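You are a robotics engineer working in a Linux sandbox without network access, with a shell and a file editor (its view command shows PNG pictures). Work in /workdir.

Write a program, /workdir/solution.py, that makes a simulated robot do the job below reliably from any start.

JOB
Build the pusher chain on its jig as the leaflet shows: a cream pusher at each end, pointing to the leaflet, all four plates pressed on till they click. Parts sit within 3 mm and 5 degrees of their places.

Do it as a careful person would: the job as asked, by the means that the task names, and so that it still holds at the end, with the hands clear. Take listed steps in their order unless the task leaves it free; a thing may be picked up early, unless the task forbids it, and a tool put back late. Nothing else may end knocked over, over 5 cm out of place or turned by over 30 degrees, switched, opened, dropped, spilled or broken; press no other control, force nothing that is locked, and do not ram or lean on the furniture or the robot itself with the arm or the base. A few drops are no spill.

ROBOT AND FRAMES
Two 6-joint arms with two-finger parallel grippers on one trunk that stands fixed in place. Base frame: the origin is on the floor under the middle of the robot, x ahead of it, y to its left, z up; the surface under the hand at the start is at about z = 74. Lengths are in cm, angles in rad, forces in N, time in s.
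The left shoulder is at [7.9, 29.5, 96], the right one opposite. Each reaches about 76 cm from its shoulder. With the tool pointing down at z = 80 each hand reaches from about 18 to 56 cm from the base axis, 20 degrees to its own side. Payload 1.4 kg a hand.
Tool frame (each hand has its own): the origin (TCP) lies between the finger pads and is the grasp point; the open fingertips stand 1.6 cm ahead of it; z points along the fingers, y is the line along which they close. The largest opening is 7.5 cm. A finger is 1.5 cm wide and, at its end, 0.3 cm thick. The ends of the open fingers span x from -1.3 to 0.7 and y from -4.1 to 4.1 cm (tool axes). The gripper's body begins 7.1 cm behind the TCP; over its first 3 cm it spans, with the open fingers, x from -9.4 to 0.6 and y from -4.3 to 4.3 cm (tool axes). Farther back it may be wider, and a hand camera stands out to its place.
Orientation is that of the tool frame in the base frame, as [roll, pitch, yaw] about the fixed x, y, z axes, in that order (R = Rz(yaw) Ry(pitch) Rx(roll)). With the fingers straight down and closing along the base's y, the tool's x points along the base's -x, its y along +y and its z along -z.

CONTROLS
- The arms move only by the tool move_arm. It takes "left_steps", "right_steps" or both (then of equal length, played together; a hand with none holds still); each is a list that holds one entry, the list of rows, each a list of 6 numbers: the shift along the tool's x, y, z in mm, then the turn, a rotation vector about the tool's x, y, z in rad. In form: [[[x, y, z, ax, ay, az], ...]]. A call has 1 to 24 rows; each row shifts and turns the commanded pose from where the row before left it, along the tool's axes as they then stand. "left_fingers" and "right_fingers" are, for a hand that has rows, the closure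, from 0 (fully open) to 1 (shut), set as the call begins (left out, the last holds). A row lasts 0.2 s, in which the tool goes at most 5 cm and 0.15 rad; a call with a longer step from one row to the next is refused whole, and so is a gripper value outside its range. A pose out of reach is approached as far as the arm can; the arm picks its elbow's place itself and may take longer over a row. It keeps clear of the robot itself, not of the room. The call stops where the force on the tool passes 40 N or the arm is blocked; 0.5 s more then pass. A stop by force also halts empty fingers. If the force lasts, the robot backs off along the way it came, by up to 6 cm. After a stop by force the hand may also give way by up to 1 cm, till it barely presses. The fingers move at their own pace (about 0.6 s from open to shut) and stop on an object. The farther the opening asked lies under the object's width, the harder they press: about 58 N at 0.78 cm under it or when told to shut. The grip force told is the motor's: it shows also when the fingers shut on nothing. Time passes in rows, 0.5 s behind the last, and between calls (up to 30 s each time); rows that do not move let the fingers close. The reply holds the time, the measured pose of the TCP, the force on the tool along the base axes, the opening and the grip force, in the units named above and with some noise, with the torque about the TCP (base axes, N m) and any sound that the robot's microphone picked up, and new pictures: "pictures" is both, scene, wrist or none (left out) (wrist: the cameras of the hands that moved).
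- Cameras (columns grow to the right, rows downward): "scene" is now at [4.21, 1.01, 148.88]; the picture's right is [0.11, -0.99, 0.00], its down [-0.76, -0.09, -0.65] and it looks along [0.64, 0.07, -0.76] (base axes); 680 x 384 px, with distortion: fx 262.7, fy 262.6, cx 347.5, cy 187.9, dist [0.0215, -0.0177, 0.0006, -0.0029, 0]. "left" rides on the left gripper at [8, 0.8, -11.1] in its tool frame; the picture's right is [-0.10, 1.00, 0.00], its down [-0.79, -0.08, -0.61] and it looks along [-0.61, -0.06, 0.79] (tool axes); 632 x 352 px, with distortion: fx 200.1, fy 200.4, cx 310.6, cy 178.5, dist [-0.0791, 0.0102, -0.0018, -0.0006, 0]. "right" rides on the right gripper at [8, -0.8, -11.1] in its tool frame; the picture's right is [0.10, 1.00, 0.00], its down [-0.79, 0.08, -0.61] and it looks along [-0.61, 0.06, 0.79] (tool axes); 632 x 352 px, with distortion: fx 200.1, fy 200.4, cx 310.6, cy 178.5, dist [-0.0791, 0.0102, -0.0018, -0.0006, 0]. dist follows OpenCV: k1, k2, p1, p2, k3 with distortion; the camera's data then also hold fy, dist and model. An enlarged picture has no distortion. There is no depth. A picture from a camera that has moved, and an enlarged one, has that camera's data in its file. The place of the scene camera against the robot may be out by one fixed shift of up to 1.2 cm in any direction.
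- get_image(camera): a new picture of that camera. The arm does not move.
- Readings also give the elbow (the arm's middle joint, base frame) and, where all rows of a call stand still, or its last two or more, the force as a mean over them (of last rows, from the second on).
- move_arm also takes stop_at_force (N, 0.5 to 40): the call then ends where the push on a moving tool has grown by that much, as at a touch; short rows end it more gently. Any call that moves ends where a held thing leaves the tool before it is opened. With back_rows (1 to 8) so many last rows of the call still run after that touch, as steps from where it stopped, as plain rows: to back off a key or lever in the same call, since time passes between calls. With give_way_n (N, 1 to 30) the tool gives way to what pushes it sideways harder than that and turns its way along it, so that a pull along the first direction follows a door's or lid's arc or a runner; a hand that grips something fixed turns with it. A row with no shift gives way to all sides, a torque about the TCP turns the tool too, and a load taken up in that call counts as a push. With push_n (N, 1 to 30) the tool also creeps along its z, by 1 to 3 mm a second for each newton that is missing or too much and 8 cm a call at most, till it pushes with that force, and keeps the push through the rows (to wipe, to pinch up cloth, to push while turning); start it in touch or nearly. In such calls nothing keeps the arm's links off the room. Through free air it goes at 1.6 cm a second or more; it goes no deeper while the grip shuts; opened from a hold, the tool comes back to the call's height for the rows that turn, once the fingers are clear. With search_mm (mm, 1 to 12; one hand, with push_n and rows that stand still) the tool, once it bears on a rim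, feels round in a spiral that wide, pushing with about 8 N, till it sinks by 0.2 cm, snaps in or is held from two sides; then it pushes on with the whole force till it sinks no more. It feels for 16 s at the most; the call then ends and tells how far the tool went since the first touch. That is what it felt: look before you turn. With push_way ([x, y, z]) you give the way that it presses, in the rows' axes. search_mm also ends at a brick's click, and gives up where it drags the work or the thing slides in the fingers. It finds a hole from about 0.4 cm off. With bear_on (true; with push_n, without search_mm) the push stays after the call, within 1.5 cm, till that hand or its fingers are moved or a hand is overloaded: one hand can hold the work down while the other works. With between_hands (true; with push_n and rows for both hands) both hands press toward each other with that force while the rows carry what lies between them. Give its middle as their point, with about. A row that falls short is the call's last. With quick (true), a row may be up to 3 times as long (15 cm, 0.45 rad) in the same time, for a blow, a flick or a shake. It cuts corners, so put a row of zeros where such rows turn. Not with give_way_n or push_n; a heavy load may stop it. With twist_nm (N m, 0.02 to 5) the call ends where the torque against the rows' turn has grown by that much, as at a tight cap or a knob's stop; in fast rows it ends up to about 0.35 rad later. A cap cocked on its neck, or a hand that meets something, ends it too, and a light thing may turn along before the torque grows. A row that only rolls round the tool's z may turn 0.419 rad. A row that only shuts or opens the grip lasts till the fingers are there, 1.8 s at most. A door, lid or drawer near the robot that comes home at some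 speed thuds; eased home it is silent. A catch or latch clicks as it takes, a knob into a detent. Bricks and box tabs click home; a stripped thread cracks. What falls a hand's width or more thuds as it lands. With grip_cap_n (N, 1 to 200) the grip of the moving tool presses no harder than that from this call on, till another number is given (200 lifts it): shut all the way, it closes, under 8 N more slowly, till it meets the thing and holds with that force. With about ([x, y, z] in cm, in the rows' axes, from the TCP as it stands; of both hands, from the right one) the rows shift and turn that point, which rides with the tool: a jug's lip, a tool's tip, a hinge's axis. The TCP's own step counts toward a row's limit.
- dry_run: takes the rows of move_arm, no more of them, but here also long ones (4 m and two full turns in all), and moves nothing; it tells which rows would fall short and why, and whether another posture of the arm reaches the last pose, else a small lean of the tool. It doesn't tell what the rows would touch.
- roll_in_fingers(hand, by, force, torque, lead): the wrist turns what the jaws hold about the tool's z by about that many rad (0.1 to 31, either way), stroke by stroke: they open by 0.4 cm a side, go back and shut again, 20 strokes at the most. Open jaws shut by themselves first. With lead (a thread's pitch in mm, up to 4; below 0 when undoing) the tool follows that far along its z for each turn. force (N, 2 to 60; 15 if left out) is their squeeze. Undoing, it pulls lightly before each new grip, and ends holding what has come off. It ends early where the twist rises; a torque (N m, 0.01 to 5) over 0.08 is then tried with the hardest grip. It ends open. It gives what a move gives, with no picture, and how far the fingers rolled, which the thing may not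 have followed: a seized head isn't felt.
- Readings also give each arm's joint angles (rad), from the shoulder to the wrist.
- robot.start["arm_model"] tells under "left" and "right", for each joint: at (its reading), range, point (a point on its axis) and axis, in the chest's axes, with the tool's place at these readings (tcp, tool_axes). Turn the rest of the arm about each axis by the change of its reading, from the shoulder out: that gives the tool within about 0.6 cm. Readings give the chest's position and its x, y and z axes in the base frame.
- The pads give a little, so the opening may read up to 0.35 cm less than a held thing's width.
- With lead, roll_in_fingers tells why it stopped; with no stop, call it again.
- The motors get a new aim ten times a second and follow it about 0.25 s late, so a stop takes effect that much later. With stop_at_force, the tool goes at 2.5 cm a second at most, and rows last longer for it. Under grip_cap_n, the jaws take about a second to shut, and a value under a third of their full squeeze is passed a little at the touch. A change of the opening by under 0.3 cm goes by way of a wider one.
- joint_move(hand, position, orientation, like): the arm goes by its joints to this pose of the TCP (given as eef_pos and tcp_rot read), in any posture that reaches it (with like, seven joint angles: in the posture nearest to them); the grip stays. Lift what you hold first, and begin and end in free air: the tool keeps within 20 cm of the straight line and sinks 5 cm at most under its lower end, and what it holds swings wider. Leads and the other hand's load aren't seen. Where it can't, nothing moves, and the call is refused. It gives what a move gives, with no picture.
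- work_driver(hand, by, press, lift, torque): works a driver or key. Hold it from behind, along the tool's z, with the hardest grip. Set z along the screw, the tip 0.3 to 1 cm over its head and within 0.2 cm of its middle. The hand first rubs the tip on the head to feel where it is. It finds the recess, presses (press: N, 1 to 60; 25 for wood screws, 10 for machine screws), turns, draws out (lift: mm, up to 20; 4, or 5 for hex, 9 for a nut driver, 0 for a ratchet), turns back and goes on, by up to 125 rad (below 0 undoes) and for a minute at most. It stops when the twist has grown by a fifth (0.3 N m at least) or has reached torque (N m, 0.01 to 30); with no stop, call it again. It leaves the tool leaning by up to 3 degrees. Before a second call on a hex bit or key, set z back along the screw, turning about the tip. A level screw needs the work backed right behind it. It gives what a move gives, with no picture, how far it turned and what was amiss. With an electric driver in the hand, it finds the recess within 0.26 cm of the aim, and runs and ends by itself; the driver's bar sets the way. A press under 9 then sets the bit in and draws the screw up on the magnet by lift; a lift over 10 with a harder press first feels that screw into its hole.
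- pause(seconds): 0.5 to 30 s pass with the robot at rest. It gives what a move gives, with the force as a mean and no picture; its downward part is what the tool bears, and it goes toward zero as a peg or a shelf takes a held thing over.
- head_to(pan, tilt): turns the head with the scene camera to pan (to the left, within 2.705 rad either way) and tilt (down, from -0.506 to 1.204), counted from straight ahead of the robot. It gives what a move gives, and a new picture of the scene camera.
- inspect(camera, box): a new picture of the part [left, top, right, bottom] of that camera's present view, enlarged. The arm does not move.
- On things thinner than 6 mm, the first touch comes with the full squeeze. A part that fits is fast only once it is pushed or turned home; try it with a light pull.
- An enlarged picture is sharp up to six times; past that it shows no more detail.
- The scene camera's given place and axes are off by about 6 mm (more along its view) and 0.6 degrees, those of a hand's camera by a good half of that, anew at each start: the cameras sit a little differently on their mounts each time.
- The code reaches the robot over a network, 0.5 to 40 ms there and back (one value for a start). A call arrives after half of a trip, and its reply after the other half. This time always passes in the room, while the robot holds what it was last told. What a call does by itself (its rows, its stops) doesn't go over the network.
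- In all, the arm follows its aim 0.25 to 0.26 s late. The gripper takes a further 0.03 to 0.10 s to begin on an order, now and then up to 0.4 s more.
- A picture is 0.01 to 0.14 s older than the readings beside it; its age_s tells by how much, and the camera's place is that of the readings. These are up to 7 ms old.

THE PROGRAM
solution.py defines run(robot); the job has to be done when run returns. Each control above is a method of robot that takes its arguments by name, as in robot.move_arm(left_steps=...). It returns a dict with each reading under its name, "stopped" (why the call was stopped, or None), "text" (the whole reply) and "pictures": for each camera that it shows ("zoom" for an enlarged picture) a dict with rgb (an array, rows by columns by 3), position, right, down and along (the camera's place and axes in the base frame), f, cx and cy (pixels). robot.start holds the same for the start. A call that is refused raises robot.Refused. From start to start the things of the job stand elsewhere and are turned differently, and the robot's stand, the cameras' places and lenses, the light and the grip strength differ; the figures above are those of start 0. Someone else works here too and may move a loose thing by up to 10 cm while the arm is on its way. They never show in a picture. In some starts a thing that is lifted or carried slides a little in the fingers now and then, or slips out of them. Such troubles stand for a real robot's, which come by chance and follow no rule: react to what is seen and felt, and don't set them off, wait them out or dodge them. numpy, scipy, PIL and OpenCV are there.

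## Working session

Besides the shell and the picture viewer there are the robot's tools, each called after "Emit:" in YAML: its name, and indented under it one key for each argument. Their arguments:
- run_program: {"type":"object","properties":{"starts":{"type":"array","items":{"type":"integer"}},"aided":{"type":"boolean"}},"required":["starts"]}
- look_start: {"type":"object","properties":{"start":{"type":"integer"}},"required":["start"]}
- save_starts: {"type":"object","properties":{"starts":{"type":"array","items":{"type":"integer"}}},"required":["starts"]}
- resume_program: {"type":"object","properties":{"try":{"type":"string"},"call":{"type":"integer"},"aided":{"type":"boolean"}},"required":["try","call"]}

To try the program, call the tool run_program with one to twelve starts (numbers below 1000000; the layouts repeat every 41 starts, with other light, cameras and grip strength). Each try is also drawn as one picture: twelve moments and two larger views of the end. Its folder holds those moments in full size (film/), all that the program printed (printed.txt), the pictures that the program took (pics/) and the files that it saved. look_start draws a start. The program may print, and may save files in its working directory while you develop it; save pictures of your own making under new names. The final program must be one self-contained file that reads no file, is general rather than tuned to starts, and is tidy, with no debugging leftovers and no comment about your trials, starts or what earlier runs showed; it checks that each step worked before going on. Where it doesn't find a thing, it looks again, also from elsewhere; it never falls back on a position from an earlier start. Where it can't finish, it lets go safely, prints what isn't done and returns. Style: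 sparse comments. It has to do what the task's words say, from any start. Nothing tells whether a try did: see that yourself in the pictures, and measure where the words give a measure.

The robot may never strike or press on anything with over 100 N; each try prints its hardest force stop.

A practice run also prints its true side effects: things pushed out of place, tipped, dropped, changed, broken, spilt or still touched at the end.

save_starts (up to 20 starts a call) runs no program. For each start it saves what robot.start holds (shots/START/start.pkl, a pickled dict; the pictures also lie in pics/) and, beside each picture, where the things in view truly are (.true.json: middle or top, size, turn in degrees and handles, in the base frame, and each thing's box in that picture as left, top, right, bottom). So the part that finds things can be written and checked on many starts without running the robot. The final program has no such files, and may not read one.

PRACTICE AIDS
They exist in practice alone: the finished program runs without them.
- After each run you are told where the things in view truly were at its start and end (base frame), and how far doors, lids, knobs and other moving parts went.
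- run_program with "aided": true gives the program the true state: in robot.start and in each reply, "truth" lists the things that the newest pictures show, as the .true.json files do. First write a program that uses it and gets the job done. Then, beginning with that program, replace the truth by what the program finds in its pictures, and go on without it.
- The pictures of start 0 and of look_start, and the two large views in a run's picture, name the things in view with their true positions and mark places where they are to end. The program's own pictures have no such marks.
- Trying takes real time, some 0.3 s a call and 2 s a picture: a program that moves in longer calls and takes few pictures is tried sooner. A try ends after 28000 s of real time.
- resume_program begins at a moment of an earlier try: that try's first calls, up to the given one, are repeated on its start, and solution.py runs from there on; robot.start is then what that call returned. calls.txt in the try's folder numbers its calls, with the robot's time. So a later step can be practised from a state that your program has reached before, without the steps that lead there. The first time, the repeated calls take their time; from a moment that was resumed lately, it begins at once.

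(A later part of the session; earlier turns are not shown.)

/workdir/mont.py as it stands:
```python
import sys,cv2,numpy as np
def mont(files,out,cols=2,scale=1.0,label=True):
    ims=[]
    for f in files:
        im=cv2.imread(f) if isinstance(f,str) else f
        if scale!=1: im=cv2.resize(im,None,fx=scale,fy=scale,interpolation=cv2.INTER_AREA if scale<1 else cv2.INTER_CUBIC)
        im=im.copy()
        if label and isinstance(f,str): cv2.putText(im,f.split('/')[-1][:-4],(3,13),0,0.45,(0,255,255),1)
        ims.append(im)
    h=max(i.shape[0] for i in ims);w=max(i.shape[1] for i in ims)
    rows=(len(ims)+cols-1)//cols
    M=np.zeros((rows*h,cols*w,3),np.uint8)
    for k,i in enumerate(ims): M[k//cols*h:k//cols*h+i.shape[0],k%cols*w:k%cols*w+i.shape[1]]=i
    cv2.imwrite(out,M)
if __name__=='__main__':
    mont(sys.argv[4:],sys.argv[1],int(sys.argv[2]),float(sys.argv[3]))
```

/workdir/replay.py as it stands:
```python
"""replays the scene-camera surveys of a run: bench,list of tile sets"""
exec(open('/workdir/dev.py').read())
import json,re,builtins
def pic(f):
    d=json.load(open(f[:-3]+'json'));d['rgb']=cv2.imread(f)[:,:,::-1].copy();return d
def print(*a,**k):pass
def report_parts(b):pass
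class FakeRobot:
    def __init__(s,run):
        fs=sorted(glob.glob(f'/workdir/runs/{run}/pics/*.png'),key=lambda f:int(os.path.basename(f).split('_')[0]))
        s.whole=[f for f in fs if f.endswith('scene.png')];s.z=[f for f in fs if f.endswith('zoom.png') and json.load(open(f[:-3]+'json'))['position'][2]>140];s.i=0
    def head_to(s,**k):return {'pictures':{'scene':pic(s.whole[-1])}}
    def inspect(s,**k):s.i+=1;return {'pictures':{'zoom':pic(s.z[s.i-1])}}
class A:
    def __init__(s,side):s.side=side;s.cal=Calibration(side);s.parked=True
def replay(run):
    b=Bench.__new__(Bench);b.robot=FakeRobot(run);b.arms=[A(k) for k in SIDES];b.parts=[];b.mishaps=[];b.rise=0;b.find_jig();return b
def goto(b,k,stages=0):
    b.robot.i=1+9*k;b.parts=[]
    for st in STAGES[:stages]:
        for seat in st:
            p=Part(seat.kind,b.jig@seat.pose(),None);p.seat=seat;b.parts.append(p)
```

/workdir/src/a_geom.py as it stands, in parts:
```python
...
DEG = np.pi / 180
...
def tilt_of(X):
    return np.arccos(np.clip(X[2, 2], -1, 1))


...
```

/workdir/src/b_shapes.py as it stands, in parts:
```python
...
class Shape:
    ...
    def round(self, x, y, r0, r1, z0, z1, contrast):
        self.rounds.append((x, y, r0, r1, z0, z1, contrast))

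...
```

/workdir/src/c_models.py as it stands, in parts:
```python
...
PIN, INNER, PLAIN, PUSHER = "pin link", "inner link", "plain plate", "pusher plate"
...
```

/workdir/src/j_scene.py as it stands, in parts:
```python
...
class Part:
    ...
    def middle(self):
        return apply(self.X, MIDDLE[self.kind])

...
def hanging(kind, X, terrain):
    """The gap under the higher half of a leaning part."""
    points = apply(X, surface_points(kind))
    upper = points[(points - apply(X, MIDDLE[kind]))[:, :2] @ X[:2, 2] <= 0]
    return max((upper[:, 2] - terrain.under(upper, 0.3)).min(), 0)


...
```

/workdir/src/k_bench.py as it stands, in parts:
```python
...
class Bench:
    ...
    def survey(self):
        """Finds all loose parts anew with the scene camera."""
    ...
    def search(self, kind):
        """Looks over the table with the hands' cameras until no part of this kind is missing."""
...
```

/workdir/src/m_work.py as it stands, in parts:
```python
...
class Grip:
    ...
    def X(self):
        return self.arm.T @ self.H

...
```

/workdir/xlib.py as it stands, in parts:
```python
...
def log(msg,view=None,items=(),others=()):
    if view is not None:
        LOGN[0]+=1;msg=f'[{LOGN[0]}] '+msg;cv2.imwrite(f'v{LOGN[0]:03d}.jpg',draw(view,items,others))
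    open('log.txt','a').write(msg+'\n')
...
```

```bash
cd /workdir && f(){ grep -vE '^   (servo|trim)|^$|^learn' runs/017_start$1/log.txt; }; f 6 | grep -E '^==|Setback|locate inner|inner link \[|NOT S|examine|HEARD' | tail -n +61 | grep -v '^  part' | head -52 | cut -c1-130; f 1 | grep -E 'part pusher plate \[3[45]\.[14]|^==' | uniq | cut -c1-90 | tail -n 12;  python mont.py tmp/a.png 2 0.8 runs/017_start6/v005.jpg runs/017_start6/v006.jpg
```

```text
   inner link [0.88 0.82 0.8  0.53] next 0.17
[57] locate inner link [0.78] ends 0.91 face 1.00 share 0.66 tilt 0.6 z 73.92 d [ 0.82 -2.84 -1.72  2.02 -0.28  0.38]
== inner link [67.54 -6.44] right w1.8/1.8 pitch 45 to [44.18 19.54 74.  ] cost 10.2
[58] locate inner link [0.18] ends 0.31 face 0.00 share 0.32 tilt 0.4 z 74.33 d [-3.37 -0.01  4.08  0.86  0.27 -0.01]
[59] locate inner link [0.32] ends 0.43 face 0.70 share 0.05 tilt 0.6 z 73.72 d [ 1.36  0.12 -2.07  0.05  0.2  -0.01]
Setback: one inner link is not where it was seen
   inner link [0.88 0.82 0.78 0.47] next 0.17
[60] locate inner link [0.74] ends 0.73 face 1.00 share 0.72 tilt 0.7 z 73.99 d [ 0.1  -2.39 -1.09  1.96 -0.26  0.49]
== inner link [67.47 -6.39] right w1.8/1.8 pitch 45 to [40.94 20.21 74.  ] cost 14.1
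[61] locate inner link [0.28] ends 0.54 face 0.00 share 0.31 tilt 0.7 z 74.40 d [-3.78 -0.15  4.18 -0.01 -0.15 -0.02]
[62] locate inner link [0.28] ends 0.54 face 0.00 share 0.31 tilt 0.9 z 74.44 d [-4.85  0.43  4.49 -0.19 -0.03  0.04]
Setback: one inner link is not where it was seen
   inner link [0.88 0.82 0.8  0.43] next 0.16
[63] locate inner link [0.75] ends 0.87 face 1.00 share 0.65 tilt 1.5 z 73.93 d [ 2.19 -2.2  -1.63  1.78  0.91  0.48]
== inner link [67.68 -6.37] right w1.8/1.8 pitch 44 to [38.73 20.05 74.  ] cost 14.5
[64] locate inner link [0.17] ends 0.32 face 0.00 share 0.31 tilt 1.6 z 74.07 d [-1.02  0.94  1.39  0.44  0.36  0.16]
[65] locate inner link [0.17] ends 0.31 face 0.00 share 0.31 tilt 1.6 z 74.07 d [-0.98  0.99  1.33  0.81  0.4   0.12]
Setback: one inner link is not where it was seen
   inner link [0.88 0.83 0.8 ] next 0.38
[66] locate inner link [0.91] ends 0.87 face 1.00 share 1.00 tilt 0.9 z 73.98 d [-3.72  0.68 -0.39  0.34  1.7  -0.04]
== inner link [35.78 -0.69] left w1.8/1.8 pitch 22 to -7.200000000000001 cost 0.5
[67] locate inner link [0.87] ends 0.91 face 0.97 share 1.00 tilt 0.7 z 73.95 d [ 0.42  0.24 -0.23  0.11 -0.13  0.01]
[78] examine 0.72 [-0.13 -1.23  1.02] rot [-0.01  0.43  0.12]
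[79] locate inner link [0.77] ends 0.62 face 1.00 share 1.00 tilt 0.1 z 74.03 d [-5.41  0.22 -0.25  1.89 -0.69  0.32]
== inner link [ 44.87 -39.15] right w5.4/5.4 pitch 23 to 14.4 cost 1.6
[80] locate inner link [0.77] ends 0.61 face 1.00 share 1.00 tilt 0.1 z 74.06 d [ 0.15  0.32  0.3   0.2   0.03 -0.05]
[87] examine 0.51 [-0.04  0.06  0.75] rot [-0.13  0.42  0.25]
[88] locate inner link [0.83] ends 0.78 face 1.00 share 1.00 tilt 0.8 z 74.08 d [-4.62  0.52 -0.05  1.49 -0.28  0.27]
== inner link [ 66.35 -44.06] right w1.8/1.8 pitch 45 to [42.15 21.42 74.  ] cost 4.5
[89] locate inner link [0.76] ends 0.64 face 1.00 share 1.00 tilt 0.5 z 74.12 d [ 0.15  0.08  0.33  0.28 -0.02  0.05]
[92] locate inner link [0.95] ends 0.93 face 1.00 share 0.93 tilt 0.7 z 74.00 d [ 1.38  3.42 -0.04 -0.66  0.06  0.12]
== inner link [42.29 21.76] left w1.8/1.8 pitch 31 to 0.0 cost 0.9
[93] locate inner link [0.84] ends 0.86 face 0.83 share 1.00 tilt 1.4 z 74.00 d [-0.48  0.34  0.07  0.44  1.33 -0.02]
[104] examine 0.80 [ 0.24 -0.66 -1.27] rot [-0.07 -0.07 -0.06]
   inner link [0.88 0.83 0.8  0.53] next 0.16
[105] locate inner link [0.32] ends 0.07 face 0.73 share 1.00 tilt 3.3 z 76.38 d [ 7.47  0.26 -8.94 -0.36 -1.21 -0.28]
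[106] locate inner link [0.32] ends 0.07 face 0.73 share 0.99 tilt 3.2 z 76.36 d [ 7.7   0.23 -9.08 -0.56 -1.22 -0.62]
Setback: one inner link is not where it was seen
   inner link [0.88 0.83 0.8  0.63] next 0.62
[107] locate inner link [0.68] ends 0.45 face 1.00 share 0.85 tilt 0.6 z 75.67 d [ 10.97   5.2  -16.66   2.25   0.35   1.76]
== inner link [56.34  8.82] left w1.8/2.61 pitch 37 to [ 43.37 -20.33  74.  ] cost 11.8
[108] locate inner link [0.62] ends 0.43 face 0.82 share 0.88 tilt 0.3 z 75.67 d [ 1.53 -1.37 -0.05 -0.35 -0.09 -0.53]
[111] locate inner link [0.8] ends 0.63 face 1.00 share 1.00 tilt 0.6 z 73.99 d [ 1.79 -3.16 -0.1  -0.3   0.48  0.33]
== inner link [ 43.55 -20.64] right w5.4/5.4 pitch 29 to 7.2 cost 2.2
[113] locate inner link [0.76] ends 0.61 face 1.00 share 1.00 tilt 0.6 z 73.97 d [-0.7   0.55 -0.2   0.29  0.1   0.33]
[128] examine 0.44 [ 0.29 -0.88  0.49] rot [ 0.11  0.16 -0.39]
== plain plate [46.6   8.01] left w1.8/1.8 pitch 0 to [44.11 20.02 74.  ] cost 3.2
== plain plate [44.15 20.08] left w1.8/1.8 pitch 23 to -3.6 cost 1.3
[141] examine 0.92 [-0.41 -0.62  2.23] rot [1.17 0.1  0.  ]
   HEARD snap
== plain plate [ 49.74 -18.62] right w5.4/5.4 pitch 40 to 3.6 cost 6.1
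Setback: the plain plate is not rightly between the fingers
  part pusher plate [35.4  -2.98 74.64] tilt 6 score 0.95
  part pusher plate [35.41 -2.99 74.63] tilt 6 score 0.95
  part pusher plate [35.4  -2.99 74.64] tilt 6 score 0.95
  part pusher plate [35.41 -2.99 74.63] tilt 6 score 0.95
  part pusher plate [35.4  -2.99 74.63] tilt 6 score 0.95
  part pusher plate [35.41 -2.99 74.62] tilt 6 score 0.95
  part pusher plate [35.4  -2.99 74.63] tilt 6 score 0.95
  part pusher plate [35.41 -2.99 74.62] tilt 6 score 0.95
  part pusher plate [35.4  -2.99 74.65] tilt 6 score 0.95
  part pusher plate [35.4  -2.99 74.64] tilt 6 score 0.95
  part pusher plate [35.4  -2.99 74.64] tilt 6 score 0.96
  part pusher plate [35.4  -2.99 74.63] tilt 6 score 0.95
```

View /workdir/tmp/a.png

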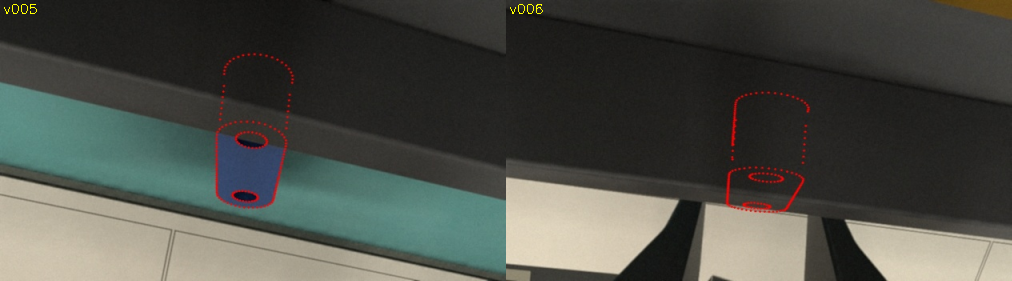

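```bash
cd /workdir && for r in 016 017; do for d in runs/${r}_start*; do awk -v d=${d#runs/} '/^== /{h=$0; p=($0 ~ /plain/)} /^shut gap/{ if(p && h ~ /w5.4/) {split(h,a," pitch "); print d, "pitch", substr(a[2],1,2), $0}}' $d/log.txt; done; done | tr -s ' ' | cut -c1-150; grep -B8 -A3 'AGAIN check' runs/017_start6/log.txt | cut -c1-170;  grep -B12 'AGAIN check' runs/017_start1/log.txt | cut -c1-170
```

```text
016_start13 pitch 30 shut gap 5.09 for 5.4 touches False miss [ 2.04 -2.18 1.71 -0.37 -0.51 -0.04] F [-0.44 -0.07 5.11]
016_start13 pitch 37 shut gap 5.09 for 5.4 touches True miss [ 1.2 0.59 1. 0.25 0.21 -0.03] F [-2.6 0.03 2.37]
016_start17 pitch 0 shut gap 5.12 for 5.4 touches True miss [ 0.63 -0.45 1.32 -0.33 -0.81 -0.07] F [ 1.68 -1.43 2.87]
016_start17 pitch 25 shut gap 5.12 for 5.4 touches False miss [ 0.42 -1.07 0.18 0.04 -0.02 -0.09] F [0.27 0.23 1.66]
016_start2 pitch 0 shut gap 5.1 for 5.4 touches True miss [-2.62 1.21 0.75 -0.04 0.29 0.15] F [-1.1 -0.32 4.11]
016_start9 pitch 5 shut gap 0.0 for 5.4 touches False miss [-1.39 0.96 0.1 0.08 0.23 -0. ] F [ 2.42 -1.58 -0.99]
016_start9 pitch 5 shut gap 0.0 for 5.4 touches False miss [-3.44 -3.07 -1.5 -0.5 0.82 -0.11] F [-2.62 0.57 0.91]
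016_start9 pitch 7 shut gap 0.0 for 5.4 touches False miss [ 1.65 -2.81 2.5 -0.85 -0.01 0.09] F [ 0.3 -0.68 -0.59]
017_start1 pitch 30 shut gap 0.3 for 5.4 touches False miss [ 1.18 -3.28 2.11 -0.53 -1.14 1.52] F [-2.18 1.45 11.18]
017_start10 pitch 31 shut gap 5.11 for 5.4 touches False miss [ 0.36 0.36 -0.71 -0.05 -0.14 -0.23] F [-1.55 0.18 2.1 ]
017_start11 pitch 22 shut gap 5.1 for 5.4 touches True miss [-1.29 0.74 1.27 -0.35 0.27 0.15] F [-1.54 -0.17 5.61]
017_start11 pitch 30 shut gap 5.1 for 5.4 touches False miss [-1.38 0.36 0.95 0.08 0.47 0.09] F [-0.08 -0.22 3.66]
017_start11 pitch 30 shut gap 5.1 for 5.4 touches True miss [-1.54 -0.89 2.31 -0.32 -0.01 -0.13] F [ 2.07 -1.57 0.74]
017_start13 pitch 30 shut gap 5.09 for 5.4 touches False miss [ 1.4 -0.65 -0.02 -0.37 -0.59 0.08] F [ 1.38 -0.7 0.16]
017_start13 pitch 37 shut gap 5.07 for 5.4 touches True miss [ 2.49 1.52 2.39 -0.05 -0.42 0. ] F [-2.63 -1.57 2.93]
017_start16 pitch 47 shut gap 5.1 for 5.4 touches True miss [-0.73 0.46 2.32 0.1 0.01 -0.39] F [-0.94 -1.21 3.58]
017_start19 pitch 0 shut gap 5.09 for 5.4 touches True miss [ 1.23 0.91 1.63 0.27 -0.46 0.06] F [ 1.89 1.38 -0.26]
017_start2 pitch 0 shut gap 5.1 for 5.4 touches True miss [-0.91 -0.01 1.03 -0.34 -0.05 -0.26] F [-0.38 0.32 3.94]
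017_start6 pitch 40 shut gap 0.0 for 5.4 touches True miss [-2.02 0.32 1.97 0.21 -0.23 -0.03] F [ 2.04 -0.42 -0.15]
017_start6 pitch 37 shut gap 5.08 for 5.4 touches True miss [-0.11 0.38 0.56 0.17 -0.44 0.13] F [ 0.94 -0.13 -0.23]
[142] locate plain plate [0.9  0.26] ends 0.92 face 1.00 share 1.00 tilt 14.1 z 74.69 d [-2.81 -0.34  0.43  3.3  -0.02 -0.25]
== plain plate [ 49.74 -18.62] right w5.4/5.4 pitch 40 to 3.6 cost 6.1
   servo 0 [-0.54  1.28 -0.23  0.43 -0.24  0.09]
   servo 4 [-0.71 -0.51 -0.05  0.19 -0.07  0.2 ]
[143] locate plain plate [0.87] ends 0.91 face 1.00 share 1.00 tilt 14.0 z 74.68 d [-0.83  0.55 -0.09 -0.11  0.12 -0.09]
   servo 1 [ 0.63 -0.22 -0.49 -0.04 -0.28 -0.05]
   servo 3 [-0.82 -0.53 -5.55 -0.24  0.62  0.12]
shut gap 0.0 for 5.4 touches True miss [-2.02  0.32  1.97  0.21 -0.23 -0.03] F [ 2.04 -0.42 -0.15]
   AGAIN check
Setback: the plain plate is not rightly between the fingers
   pusher plate [0.94 0.89] next 0.42
   plain plate [0.99 0.99] next 0.64
   HEARD snap
   force 4 off [ 0.01 -0.53 -0.96] F [-1.17  0.83  6.54] snaps 1
   force 8 off [ 0.72 -0.83 -1.81] F [-1.88  1.01 10.8 ] snaps 1
[91] locate plain plate [0.8  0.35] ends 0.83 face 1.00 share 1.00 tilt 45.0 z 75.11 d [-1.01 -0.01 -1.13 -0.96 -0.37  0.15]
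[92] locate pusher plate [0.88] ends 0.91 face 0.93 share 0.41 tilt 1.6 z 74.43 d [-1.2   0.34 -1.05  0.93  1.22 -0.34]
== plain plate [29.37 13.92] left w5.4/5.4 pitch 30 to 3.6 cost 4.0
   servo 1 [-1.42 -0.14 -1.67 -0.04 -0.06 -0.16]
   servo 2 [-0.57  0.03 -1.65 -0.01 -0.08 -0.11]
[93] locate plain plate [0.68] ends 0.76 face 1.00 share 1.00 tilt 45.0 z 75.11 d [-0.29  0.44 -0.02  0.01  0.5  -0.11]
   servo 1 [ 0.28 -0.01 -1.34 -0.41 -0.08 -0.22]
   servo 3 [-0.27  1.74 -3.56 -0.25  0.39 -0.01]
shut gap 0.3 for 5.4 touches False miss [ 1.18 -3.28  2.11 -0.53 -1.14  1.52] F [-2.18  1.45 11.18]
   AGAIN check
```

```bash
cd /workdir && python - <<'E'
import re,glob,numpy as np
rows=[]
for d in sorted(glob.glob('runs/01[67]_start*')):
    L=open(d+'/log.txt').read().splitlines();h=None
    for i,l in enumerate(L):
        if l.startswith('== '):h=l
        m=re.match(r'shut gap (\S+) for (\S+) touches (\w+) miss \[([^\]]*)\] F \[([^\]]*)\]',l)
        if m:
            miss=np.array(m[4].split(),float);F=np.array(m[5].split(),float);ok=float(m[2])-.5<float(m[1])<float(m[2])+.3
            sv=np.array(re.search(r'\[([^\]]*)\]',L[i-1])[1].split(),float)
            rows.append((d[5:],h.split()[1],m[2],m[3],ok,np.hypot(*sv[:2]),-sv[2],F[2],int(L[i-1].split()[1])))
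print(len(rows))
a=np.array([r[5:] for r in rows]);print('pct lateral,z,Fz,tries');print(np.percentile(a,[5,50,90,95,99],axis=0).round(1))
for r in rows:
    if not r[4] or r[5]>2.5 or r[6]>3 or r[7]>6: print(r[:5],np.round(r[5:],1))
E
```

```text
401
pct lateral,z,Fz,tries
[[ 0.2 -1.6 -0.3  0. ]
 [ 0.6 -0.   0.7  3. ]
 [ 1.3  3.   2.4  3. ]
 [ 1.8  3.8  3.4  3. ]
 [ 2.6  5.2  8.   3. ]]
('016_start12', 'plain', '1.8', 'True', True) [3.2 3.7 0.4 3. ]
('016_start13', 'plain', '1.8', 'True', True) [1.5 3.8 0.7 3. ]
('016_start13', 'plain', '5.4', 'True', True) [0.7 3.  2.4 3. ]
('016_start14', 'plain', '1.8', 'True', True) [3.  4.4 0.2 3. ]
('016_start17', 'plain', '5.4', 'True', True) [1.5 3.4 2.9 3. ]
('016_start18', 'plain', '1.8', 'True', True) [0.6 4.4 2.2 0. ]
('016_start2', 'plain', '5.4', 'True', True) [0.4 3.  4.1 0. ]
('016_start2', 'plain', '1.8', 'True', True) [1.2 4.7 1.3 3. ]
('016_start2', 'plain', '1.8', 'True', True) [0.6 3.2 2.5 0. ]
('016_start2', 'plain', '1.8', 'True', True) [0.5 4.7 1.6 0. ]
('016_start4', 'plain', '1.8', 'True', True) [0.7 5.2 1.8 3. ]
('016_start6', 'pin', '4.38', 'False', True) [2.6 3.1 0.6 3. ]
('016_start7', 'plain', '1.8', 'True', True) [0.8 3.4 4.3 2. ]
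('016_start7', 'plain', '1.8', 'True', True) [0.8 3.4 6.1 0. ]
('016_start8', 'plain', '1.8', 'True', True) [0.2 5.2 3.7 0. ]
('016_start8', 'plain', '1.8', 'True', True) [0.4 3.5 4.  0. ]
('016_start9', 'plain', '1.8', 'True', True) [1.7 5.2 0.2 3. ]
('016_start9', 'pin', '4.38', 'False', True) [ 0.3  3.7 14.4  3. ]
('016_start9', 'plain', '1.8', 'True', True) [0.8 3.1 6.5 2. ]
('016_start9', 'plain', '1.8', 'False', False) [ 2.2 -1.4 -0.   3. ]
('016_start9', 'plain', '1.8', 'False', False) [ 0.6 -0.5 -1.5  3. ]
('016_start9', 'plain', '1.8', 'False', False) [ 1.3 -0.9 -0.9  3. ]
('016_start9', 'plain', '1.8', 'False', False) [ 0.5 -0.3  0.3  1. ]
('016_start9', 'plain', '5.4', 'False', False) [ 0.7  0.1 -1.   3. ]
('016_start9', 'plain', '1.8', 'False', False) [ 1.  -0.5 -1.4  3. ]
('016_start9', 'plain', '1.8', 'False', False) [ 0.4 -0.8  0.3  3. ]
('016_start9', 'plain', '5.4', 'False', False) [ 0.7 -0.7  0.9  2. ]
('016_start9', 'plain', '5.4', 'False', False) [ 0.5 -1.  -0.6  3. ]
('016_start9', 'plain', '1.8', 'False', False) [ 2.2 -2.2 -1.4  3. ]
('016_start9', 'plain', '1.8', 'False', False) [ 0.5 -0.6 -0.9  3. ]
('016_start9', 'plain', '1.8', 'False', False) [ 1.9  0.7 -1.1  3. ]
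('017_start1', 'plain', '1.8', 'True', True) [0.7 5.  2.4 3. ]
('017_start1', 'plain', '5.4', 'False', False) [ 1.8  3.6 11.2  3. ]
('017_start10', 'plain', '1.8', 'True', True) [0.1 6.8 3.3 0. ]
('017_start10', 'plain', '1.8', 'True', True) [0.6 3.5 2.8 0. ]
('017_start11', 'plain', '5.4', 'True', True) [0.4 3.1 5.6 0. ]
('017_start11', 'plain', '5.4', 'True', True) [0.9 4.6 0.7 3. ]
('017_start13', 'plain', '1.8', 'True', True) [0.8 4.4 0.3 2. ]
('017_start13', 'plain', '5.4', 'True', True) [0.8 4.2 2.9 3. ]
('017_start16', 'plain', '1.8', 'True', True) [0.4 2.2 8.  0. ]
('017_start16', 'plain', '5.4', 'True', True) [0.7 4.8 3.6 0. ]
('017_start19', 'plain', '5.4', 'True', True) [ 0.8  3.4 -0.3  3. ]
('017_start19', 'pin', '4.38', 'False', True) [2.1 3.8 8.1 3. ]
('017_start19', 'plain', '1.8', 'True', True) [ 1.3  3.2 -0.1  3. ]
('017_start19', 'plain', '1.8', 'True', True) [ 0.9  3.2 -0.1  3. ]
('017_start2', 'plain', '5.4', 'True', True) [0.3 3.2 3.9 0. ]
('017_start2', 'plain', '1.8', 'True', True) [1.2 3.  0.4 3. ]
('017_start2', 'plain', '1.8', 'True', True) [0.8 3.2 0.9 3. ]
('017_start3', 'inner', '1.8', 'False', True) [ 3.1 -1.3  0.5  3. ]
('017_start3', 'plain', '1.8', 'True', True) [0.6 4.1 3.4 0. ]
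('017_start5', 'plain', '1.8', 'True', True) [0.6 4.3 0.1 2. ]
('017_start5', 'plain', '1.8', 'True', True) [0.9 3.1 0.8 3. ]
('017_start6', 'plain', '1.8', 'True', True) [1.3 3.8 1.3 3. ]
('017_start6', 'plain', '5.4', 'True', False) [ 1.   5.6 -0.2  3. ]
('017_start9', 'plain', '1.8', 'True', True) [0.7 4.9 2.4 1. ]
('017_start9', 'pin', '4.38', 'False', True) [1.5 2.4 9.9 3. ]
('017_start9', 'plain', '1.8', 'True', True) [0.5 3.8 2.7 0. ]
('017_start9', 'plain', '1.8', 'True', True) [0.7 3.3 7.1 1. ]
('017_start9', 'pusher', '1.2', 'False', True) [ 2.6 -1.2  1.3  3. ]
```

```bash
cd /workdir && for s in 2 6 9 11 13 3 10 15 16 19 1 5; do awk '/^== /{k=$2} (k=="inner") && /^== |over:|push [0-9]|Setback|NOT|STOP/' runs/017_start$s/log.txt | awk -v s=$s '/^== /{split($0,a,"] "); print "==",s,substr(a[2],1,32)} /over:|push /{sub(/rot.*/,""); print} /Setback|NOT|STOP/{print substr($0,1,30)}' | tr -s ' ' | tr '\n' '|' | sed 's/|==/\n==/g; s/: at//g; s/\([0-9]\.[0-9]\)[0-9]/\1/g; s/ *\] */]/g; s/push //g' | grep -E '0.1 \[[^]]* (1[2-9]|2[0-9])\.' ; done | cut -c1-620
```

```text
== 2 right w1.8/1.8 pitch 30 to 7.2 c| over [ 0.0 0.3 27.1]| 0.1 [-1.2 0.7 17.5]| 0.6 [-1.6 0.7 17.2]| 1.3 [-1.7 0.8 16.7]| over [ 0.8 -0.6 25.8]| 0.1 [ 1.4 -0.2 0.6]
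== 2 left w1.8/1.8 pitch 15 to -7.20| over [ 0.2 -0.2 25.5]| 0.1 [ 0.2 0.4 15.7]| 0.6 [0.2 0.2 1.5]| 0.1 [-0.1 0.4 0.7]
== 2 left w1.8/1.8 pitch 22 to 0.0 co| over [ 0.2 0.1 26.6]| 0.1 [ 0.5 -0.2 15.3]| 0.6 [ 0.8 -1.4 -1.6]| 0.1 [ 0.1 -0.2 -1.4]|
== 6 left w1.8/1.8 pitch 22 to -7.20| over [ 0.1 0.0 25.3]| 0.1 [ 0.3 1.0 15.5]| 0.6 [ 0.5 1.1 14.9]| 1.3 [ 2.5 -0.6 12.4]| over [-1.4 0.5 28.0]| 0.1 [-1.4 -0.6 -0.2]
== 6 left w1.8/1.8 pitch 31 to 0.0 co| over [ 0.1 -0.1 17.9]| 0.1 [ 2.5 1.3 15.4]| 0.6 [ 3.0 0.8 15.2]| 1.3 [ 3.5 0.6 14.4]| over [-1.0 -0.6 25.0]| 0.1 [-0.8 -1.4 0.4]|Setback: one inner link is not
== 6 right w5.4/5.4 pitch 29 to 7.2 c| over [ 0.1 0.0 22.1]| 0.1 [-0.3 0.7 17.5]| 0.6 [ 0.0 1.0 17.2]| 1.3 [ 0.1 0.8 15.9]| over [-0.1 -0.8 27.5]| 0.1 [-0.4 0.4 17.5]| 0.6 [-0.3 0.3 17.0]| 1.3 [-0.1 0.3 16.0]| over [-0.1 -1.1 26.4]| 0.1 [-0.1 -1.3 7.0]| 0.6 [-0.7 -1.1 2.6]| 0.1 [-0.2 -1.4 1.5]|
== 11 right w5.4/5.4 pitch 37 to 14.4 | over [-0.1 -0.0 26.5]| 0.1 [-0.4 0.8 20.8]| 0.6 [-0.2 0.5 20.2]| 1.3 [ 0.2 0.1 17.4]| over [-0.2 -0.2 27.1]| 0.1 [ 1.9 -0.2 16.7]| 0.6 [ 1.7 -0.4 2.1]| 0.1 [ 1.4 -0.2 1.3]
== 11 left w5.4/5.4 pitch 22 to 0.0 co| over [-0.1 0.1 22.7]| 0.1 [ 0.1 0.6 17.4]| 0.6 [ 0.0 0.2 16.7]| 1.3 [-0.3 -0.1 0.6]| 0.1 [-0.0 0.3 1.4]
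== 11 left w5.4/5.4 pitch 44 to 7.2 co| over [ 0.0 -0.0 24.4]| 0.1 [ 0.9 2.9 18.7]| 0.6 [ 0.0 3.9 18.5]| over [ 0.1 -1.1 24.0]| 0.1 [ 0.5 0.9 19.0]| 0.6 [ 0.6 1.2 18.9]| 1.3 [-0.3 2.0 18.7]| over [ 0.1 -0.9 24.1]| 0.1 [ 0.1 2.5 19.0]| 0.6 [-0.1 2.9 18.5]| 1.3 [-0.5 3.3 18.2]| over [ 0.6 -1.0 23.5]| 0.1 [ 1.2 1.0 18.2]| 0.6 [ 1.4 1.8 18.3]| 1.3 [ 0.9 2.6 18.2]| over [-0.4 -1.2 25.9]| 0.1 [-0.6 -1.0 1.0]|
== 13 right w5.4/5.4 pitch 22 to 14.4 | over [-0.0 0.1 27.1]| 0.1 [-1.3 2.5 22.0]| 0.6 [-0.5 0.4 16.7]| 1.3 [-0.6 0.2 16.1]| over [ 0.3 -0.2 27.7]| 0.1 [ 0.2 0.2 16.1]| 0.6 [0.2 0.3 1.3]| 0.1 [0.3 0.6 4.6]
== 13 right w5.4/5.4 pitch 30 to 7.2 c| over [ 0.1 0.0 21.3]| 0.1 [ 0.3 0.3 17.0]| 0.6 [ 0.1 0.8 16.8]| 1.3 [ 0.7 0.4 -0.1]| 0.1 [0.7 0.5 0.3]
== 13 right w5.4/5.4 pitch 37 to 0.0 c| over [-0.3 0.1 24.2]| 0.1 [ 0.0 0.0 16.5]| 0.6 [ 0.5 0.4 15.8]| 1.3 [ 0.6 0.3 -1.0]| 0.1 [ 0.4 -0. -0.2]|
== 3 right w1.8/1.8 pitch 15 to 7.2 c| over [ 0.1 0.1 26.8]| 0.1 [-1.5 0.6 14.9]| 0.6 [-1.4 0.6 14.5]| 1.3 [-1.3 0.3 14.0]| over [ 1. -0.2 25.6]| 0.1 [0.9 0.3 1.0]
== 3 left w1.8/1.8 pitch 0 to -7.200| over [-0.0 0.2 29.7]| 0.1 [ 3.0 4.7 25.6]| over [-1.0 -1.3 26.3]| 0.1 [-0.3 0.8 15.6]| 0.6 [-0.6 -0.7 -0.0]| 0.1 [-0.4 -0.3 3.1]|
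== 10 right w1.8/1.8 pitch 31 to 7.2 c| over [ 0.0 -0.1 25.8]| 0.1 [-1.8 0.6 16.0]| 0.6 [-2.3 0.3 15.7]| 1.3 [-3.3 -0.2 15.2]| over [ 1.1 -0.3 25.1]| 0.1 [-1.6 -0.9 15.6]| 0.6 [-2.2 -1.2 15.2]| 1.3 [-2.3 -1.0 13.7]| over [ 1.3 0.7 25.7]| 0.1 [-1.0 -0.6 14.9]| 0.6 [-1.7 -1.1 14.6]| 1.3 [-2.3 -1.3 13.1]| over [ 1.4 0.9 24.8]| 0.1 [-1.9 0.5 15.5]| 0.6 [-2.8 0.0 15.2]| 1.3 [-2.9 -0.1 14.4]| over [ 1.4 1.2 28.2]| 0.1 [-2.3 2.6 22.5]|NOT SEATED|Setback: the inner link does n
== 10 left w1.8/1.8 pitch 15 to 0.0 co| over [-0.1 -0.1 25.8]| 0.1 [ 0.3 1.1 17.8]| 0.6 [ 0.9 0.6 17.3]| 1.3 [ 0.7 -0.6 2.7]| 0.1 [ 0.8 -0.0 1.4]|
== 15 right w1.8/1.8 pitch 21 to 0.0 c| over [ 0.1 -0.1 26.9]| 0.1 [-1.1 0.7 13.8]| 0.6 [-1.6 -0.7 -1.6]| 0.1 [-0.7 -1.5 -0.1]
== 16 right w1.8/1.8 pitch 15 to 7.2 c| over [-0. -0.1 22.2]| 0.1 [-2.1 0.4 16.4]| 0.6 [-1.7 0.3 0.8]| 0.1 [-1.3 0.7 1.4]
== 19 right w1.8/1.8 pitch 30 to 0.0 c| over [-0.0 -0.0 27.2]| 0.1 [-0.9 0.4 18.1]| 0.6 [-0.9 0.3 17.6]|STOP stopped in row 3 (right h|NOT SEATED|Setback: the right arm fell sh
== 19 right w1.8/1.8 pitch 30 to 0.0 c| over [ 0.0 -0.1 25.7]| 0.1 [-0.7 1.6 17.7]| 0.6 [-0.3 0.9 16.5]| 1.3 [-0.9 0.4 0.1]| 0.1 [-0.9 0.3 0.9]|
== 1 right w1.8/1.8 pitch 30 to 0.0 c| over [ 0.1 -0.1 24.4]| 0.1 [-0.0 0.9 17.1]| 0.6 [-0.3 0.6 16.1]| 1.3 [ 0.0 -0.0 1.2]| 0.1 [0.2 0.0 2.2]
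== 5 right w1.8/1.8 pitch 8 to 7.2 co| over [ 0.1 0.1 27.7]| 0.1 [-2.8 3.7 24.8]| over [ 1.0 -1.0 28.9]| 0.1 [0.2 0.2 6.3]| 0.6 [0.2 0.3 1.9]| 0.1 [0.0 0.2 2.4]
```

```bash
cd /workdir && cat > /tmp/d3.py <<'E'
exec(open('/workdir/replay.py').read())
b=replay('017_start3');orig=candidates
def candidates(view,*a):
    for p in orig(view,*a):
        if p.kind==PLAIN and np.linalg.norm(p.middle[:2]-(32,18.2))<2:
            builtins.print(round(p.score,3),p.X[:3,3],tilt_of(p.X)/DEG,'twin',None if p.twin is None else (p.twin[:3,3],tilt_of(p.twin)/DEG),hanging(PLAIN,p.X,b.ground),p.twin is not None and hanging(PLAIN,p.twin,b.ground))
        yield p
for k in (0,3):
    goto(b,k,0);b.survey()
E
python /tmp/d3.py; grep 'part plain' runs/017_start3/log.txt | uniq -c | head -12
```

```text
0.943 [32.065 18.213 74.767] 49.239571074603845 twin (array([31.863, 18.241, 74.571]), np.float64(12.894520164622161)) 0.728179441496863 0.5821465341258403
0.943 [32.064 18.211 74.772] 49.28135213741302 twin (array([31.862, 18.24 , 74.575]), np.float64(12.93970731753583)) 0.7299209328253369 0.5871328556767708
      1   part plain plate [32.06 18.21 74.77] tilt 49 score 0.94
      1   part plain plate [ 52.22 -10.45  75.75] tilt 10 score 0.93
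      1   part plain plate [32.1  18.24 74.68] tilt 49 score 0.94
      1   part plain plate [ 52.22 -10.45  75.75] tilt 10 score 0.94
      1   part plain plate [ 51.52 -22.14  74.02] tilt 2 score 0.98
      1   part plain plate [32.06 18.21 74.78] tilt 49 score 0.94
      1   part plain plate [ 51.52 -22.15  74.02] tilt 2 score 0.99
      1   part plain plate [32.06 18.21 74.77] tilt 49 score 0.94
      1   part plain plate [32.1  18.24 74.68] tilt 49 score 0.94
      1   part plain plate [32.06 18.21 74.77] tilt 49 score 0.94
      1   part plain plate [32.1  18.24 74.68] tilt 49 score 0.94
      1   part plain plate [32.06 18.21 74.77] tilt 49 score 0.94
```

```bash
cd /workdir; ls; wc -l src/*.py; cat build.py; cat ed.py
```

```text
bak
bodyd.pkl
build.py
bundle.py
cal.pkl
calp.pkl
dev.py
e1.py
e2.py
e3.py
e4.py
e5.py
e6.py
e7.py
e8.py
e9.py
ed.py
exp_base.py
exp_lib.py
fake.py
geo.py
jigs.pkl
kin.py
lin.pkl
mont.py
pics
replay.py
runs
shots
solution.py
src
start0
surv0.pkl
surv1.pkl
survey.py
t1.py
t10.py
t11.py
t12.py
t13.py
t14.py
t15.py
t16.py
t2.py
t3.py
t4.py
t5.py
t6.py
t7.py
t8.py
t9.py
tmp
xlib.py
   98 src/a_geom.py
  134 src/b_shapes.py
   40 src/c_gripper.py
   66 src/c_kin.py
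   99 src/c_models.py
  170 src/d_fit.py
   58 src/e_detect.py
   61 src/f_model.py
   72 src/g_terrain.py
  181 src/h_arm.py
   90 src/i_grasp.py
  139 src/j_scene.py
  161 src/k_bench.py
  142 src/l_plan.py
  249 src/m_work.py
   89 src/n_job.py
 1849 total
"""build.py final | build.py exp.py [more.py]: concatenates src/*.py (+ experiment files) into solution.py"""
import sys,glob
out=''.join(open(f).read() for f in sorted(glob.glob('/workdir/src/*.py')))
if sys.argv[1:]==['final']:
    out=''.join(l for l in out.splitlines(True) if '#DBG' not in l)
else:
    out+='\nimport pickle,time\nnp.set_printoptions(precision=3,suppress=True,linewidth=220)\n'+''.join('\n'+open(f).read() for f in sys.argv[1:])
open('/workdir/solution.py','w').write(out);compile(out,'solution.py','exec');print(len(out.splitlines()),'lines')
def sub(f,a,b,n=1):
    s=open('/workdir/src/'+f).read();assert a in s,(f,a);open('/workdir/src/'+f,'w').write(s.replace(a,b) if n==0 else s.replace(a,b,n))
def between(f,a,b,new):
    s=open('/workdir/src/'+f).read();i=s.index(a);j=s.index(b,i) if b else len(s);open('/workdir/src/'+f,'w').write(s[:i]+new+s[j:])
```

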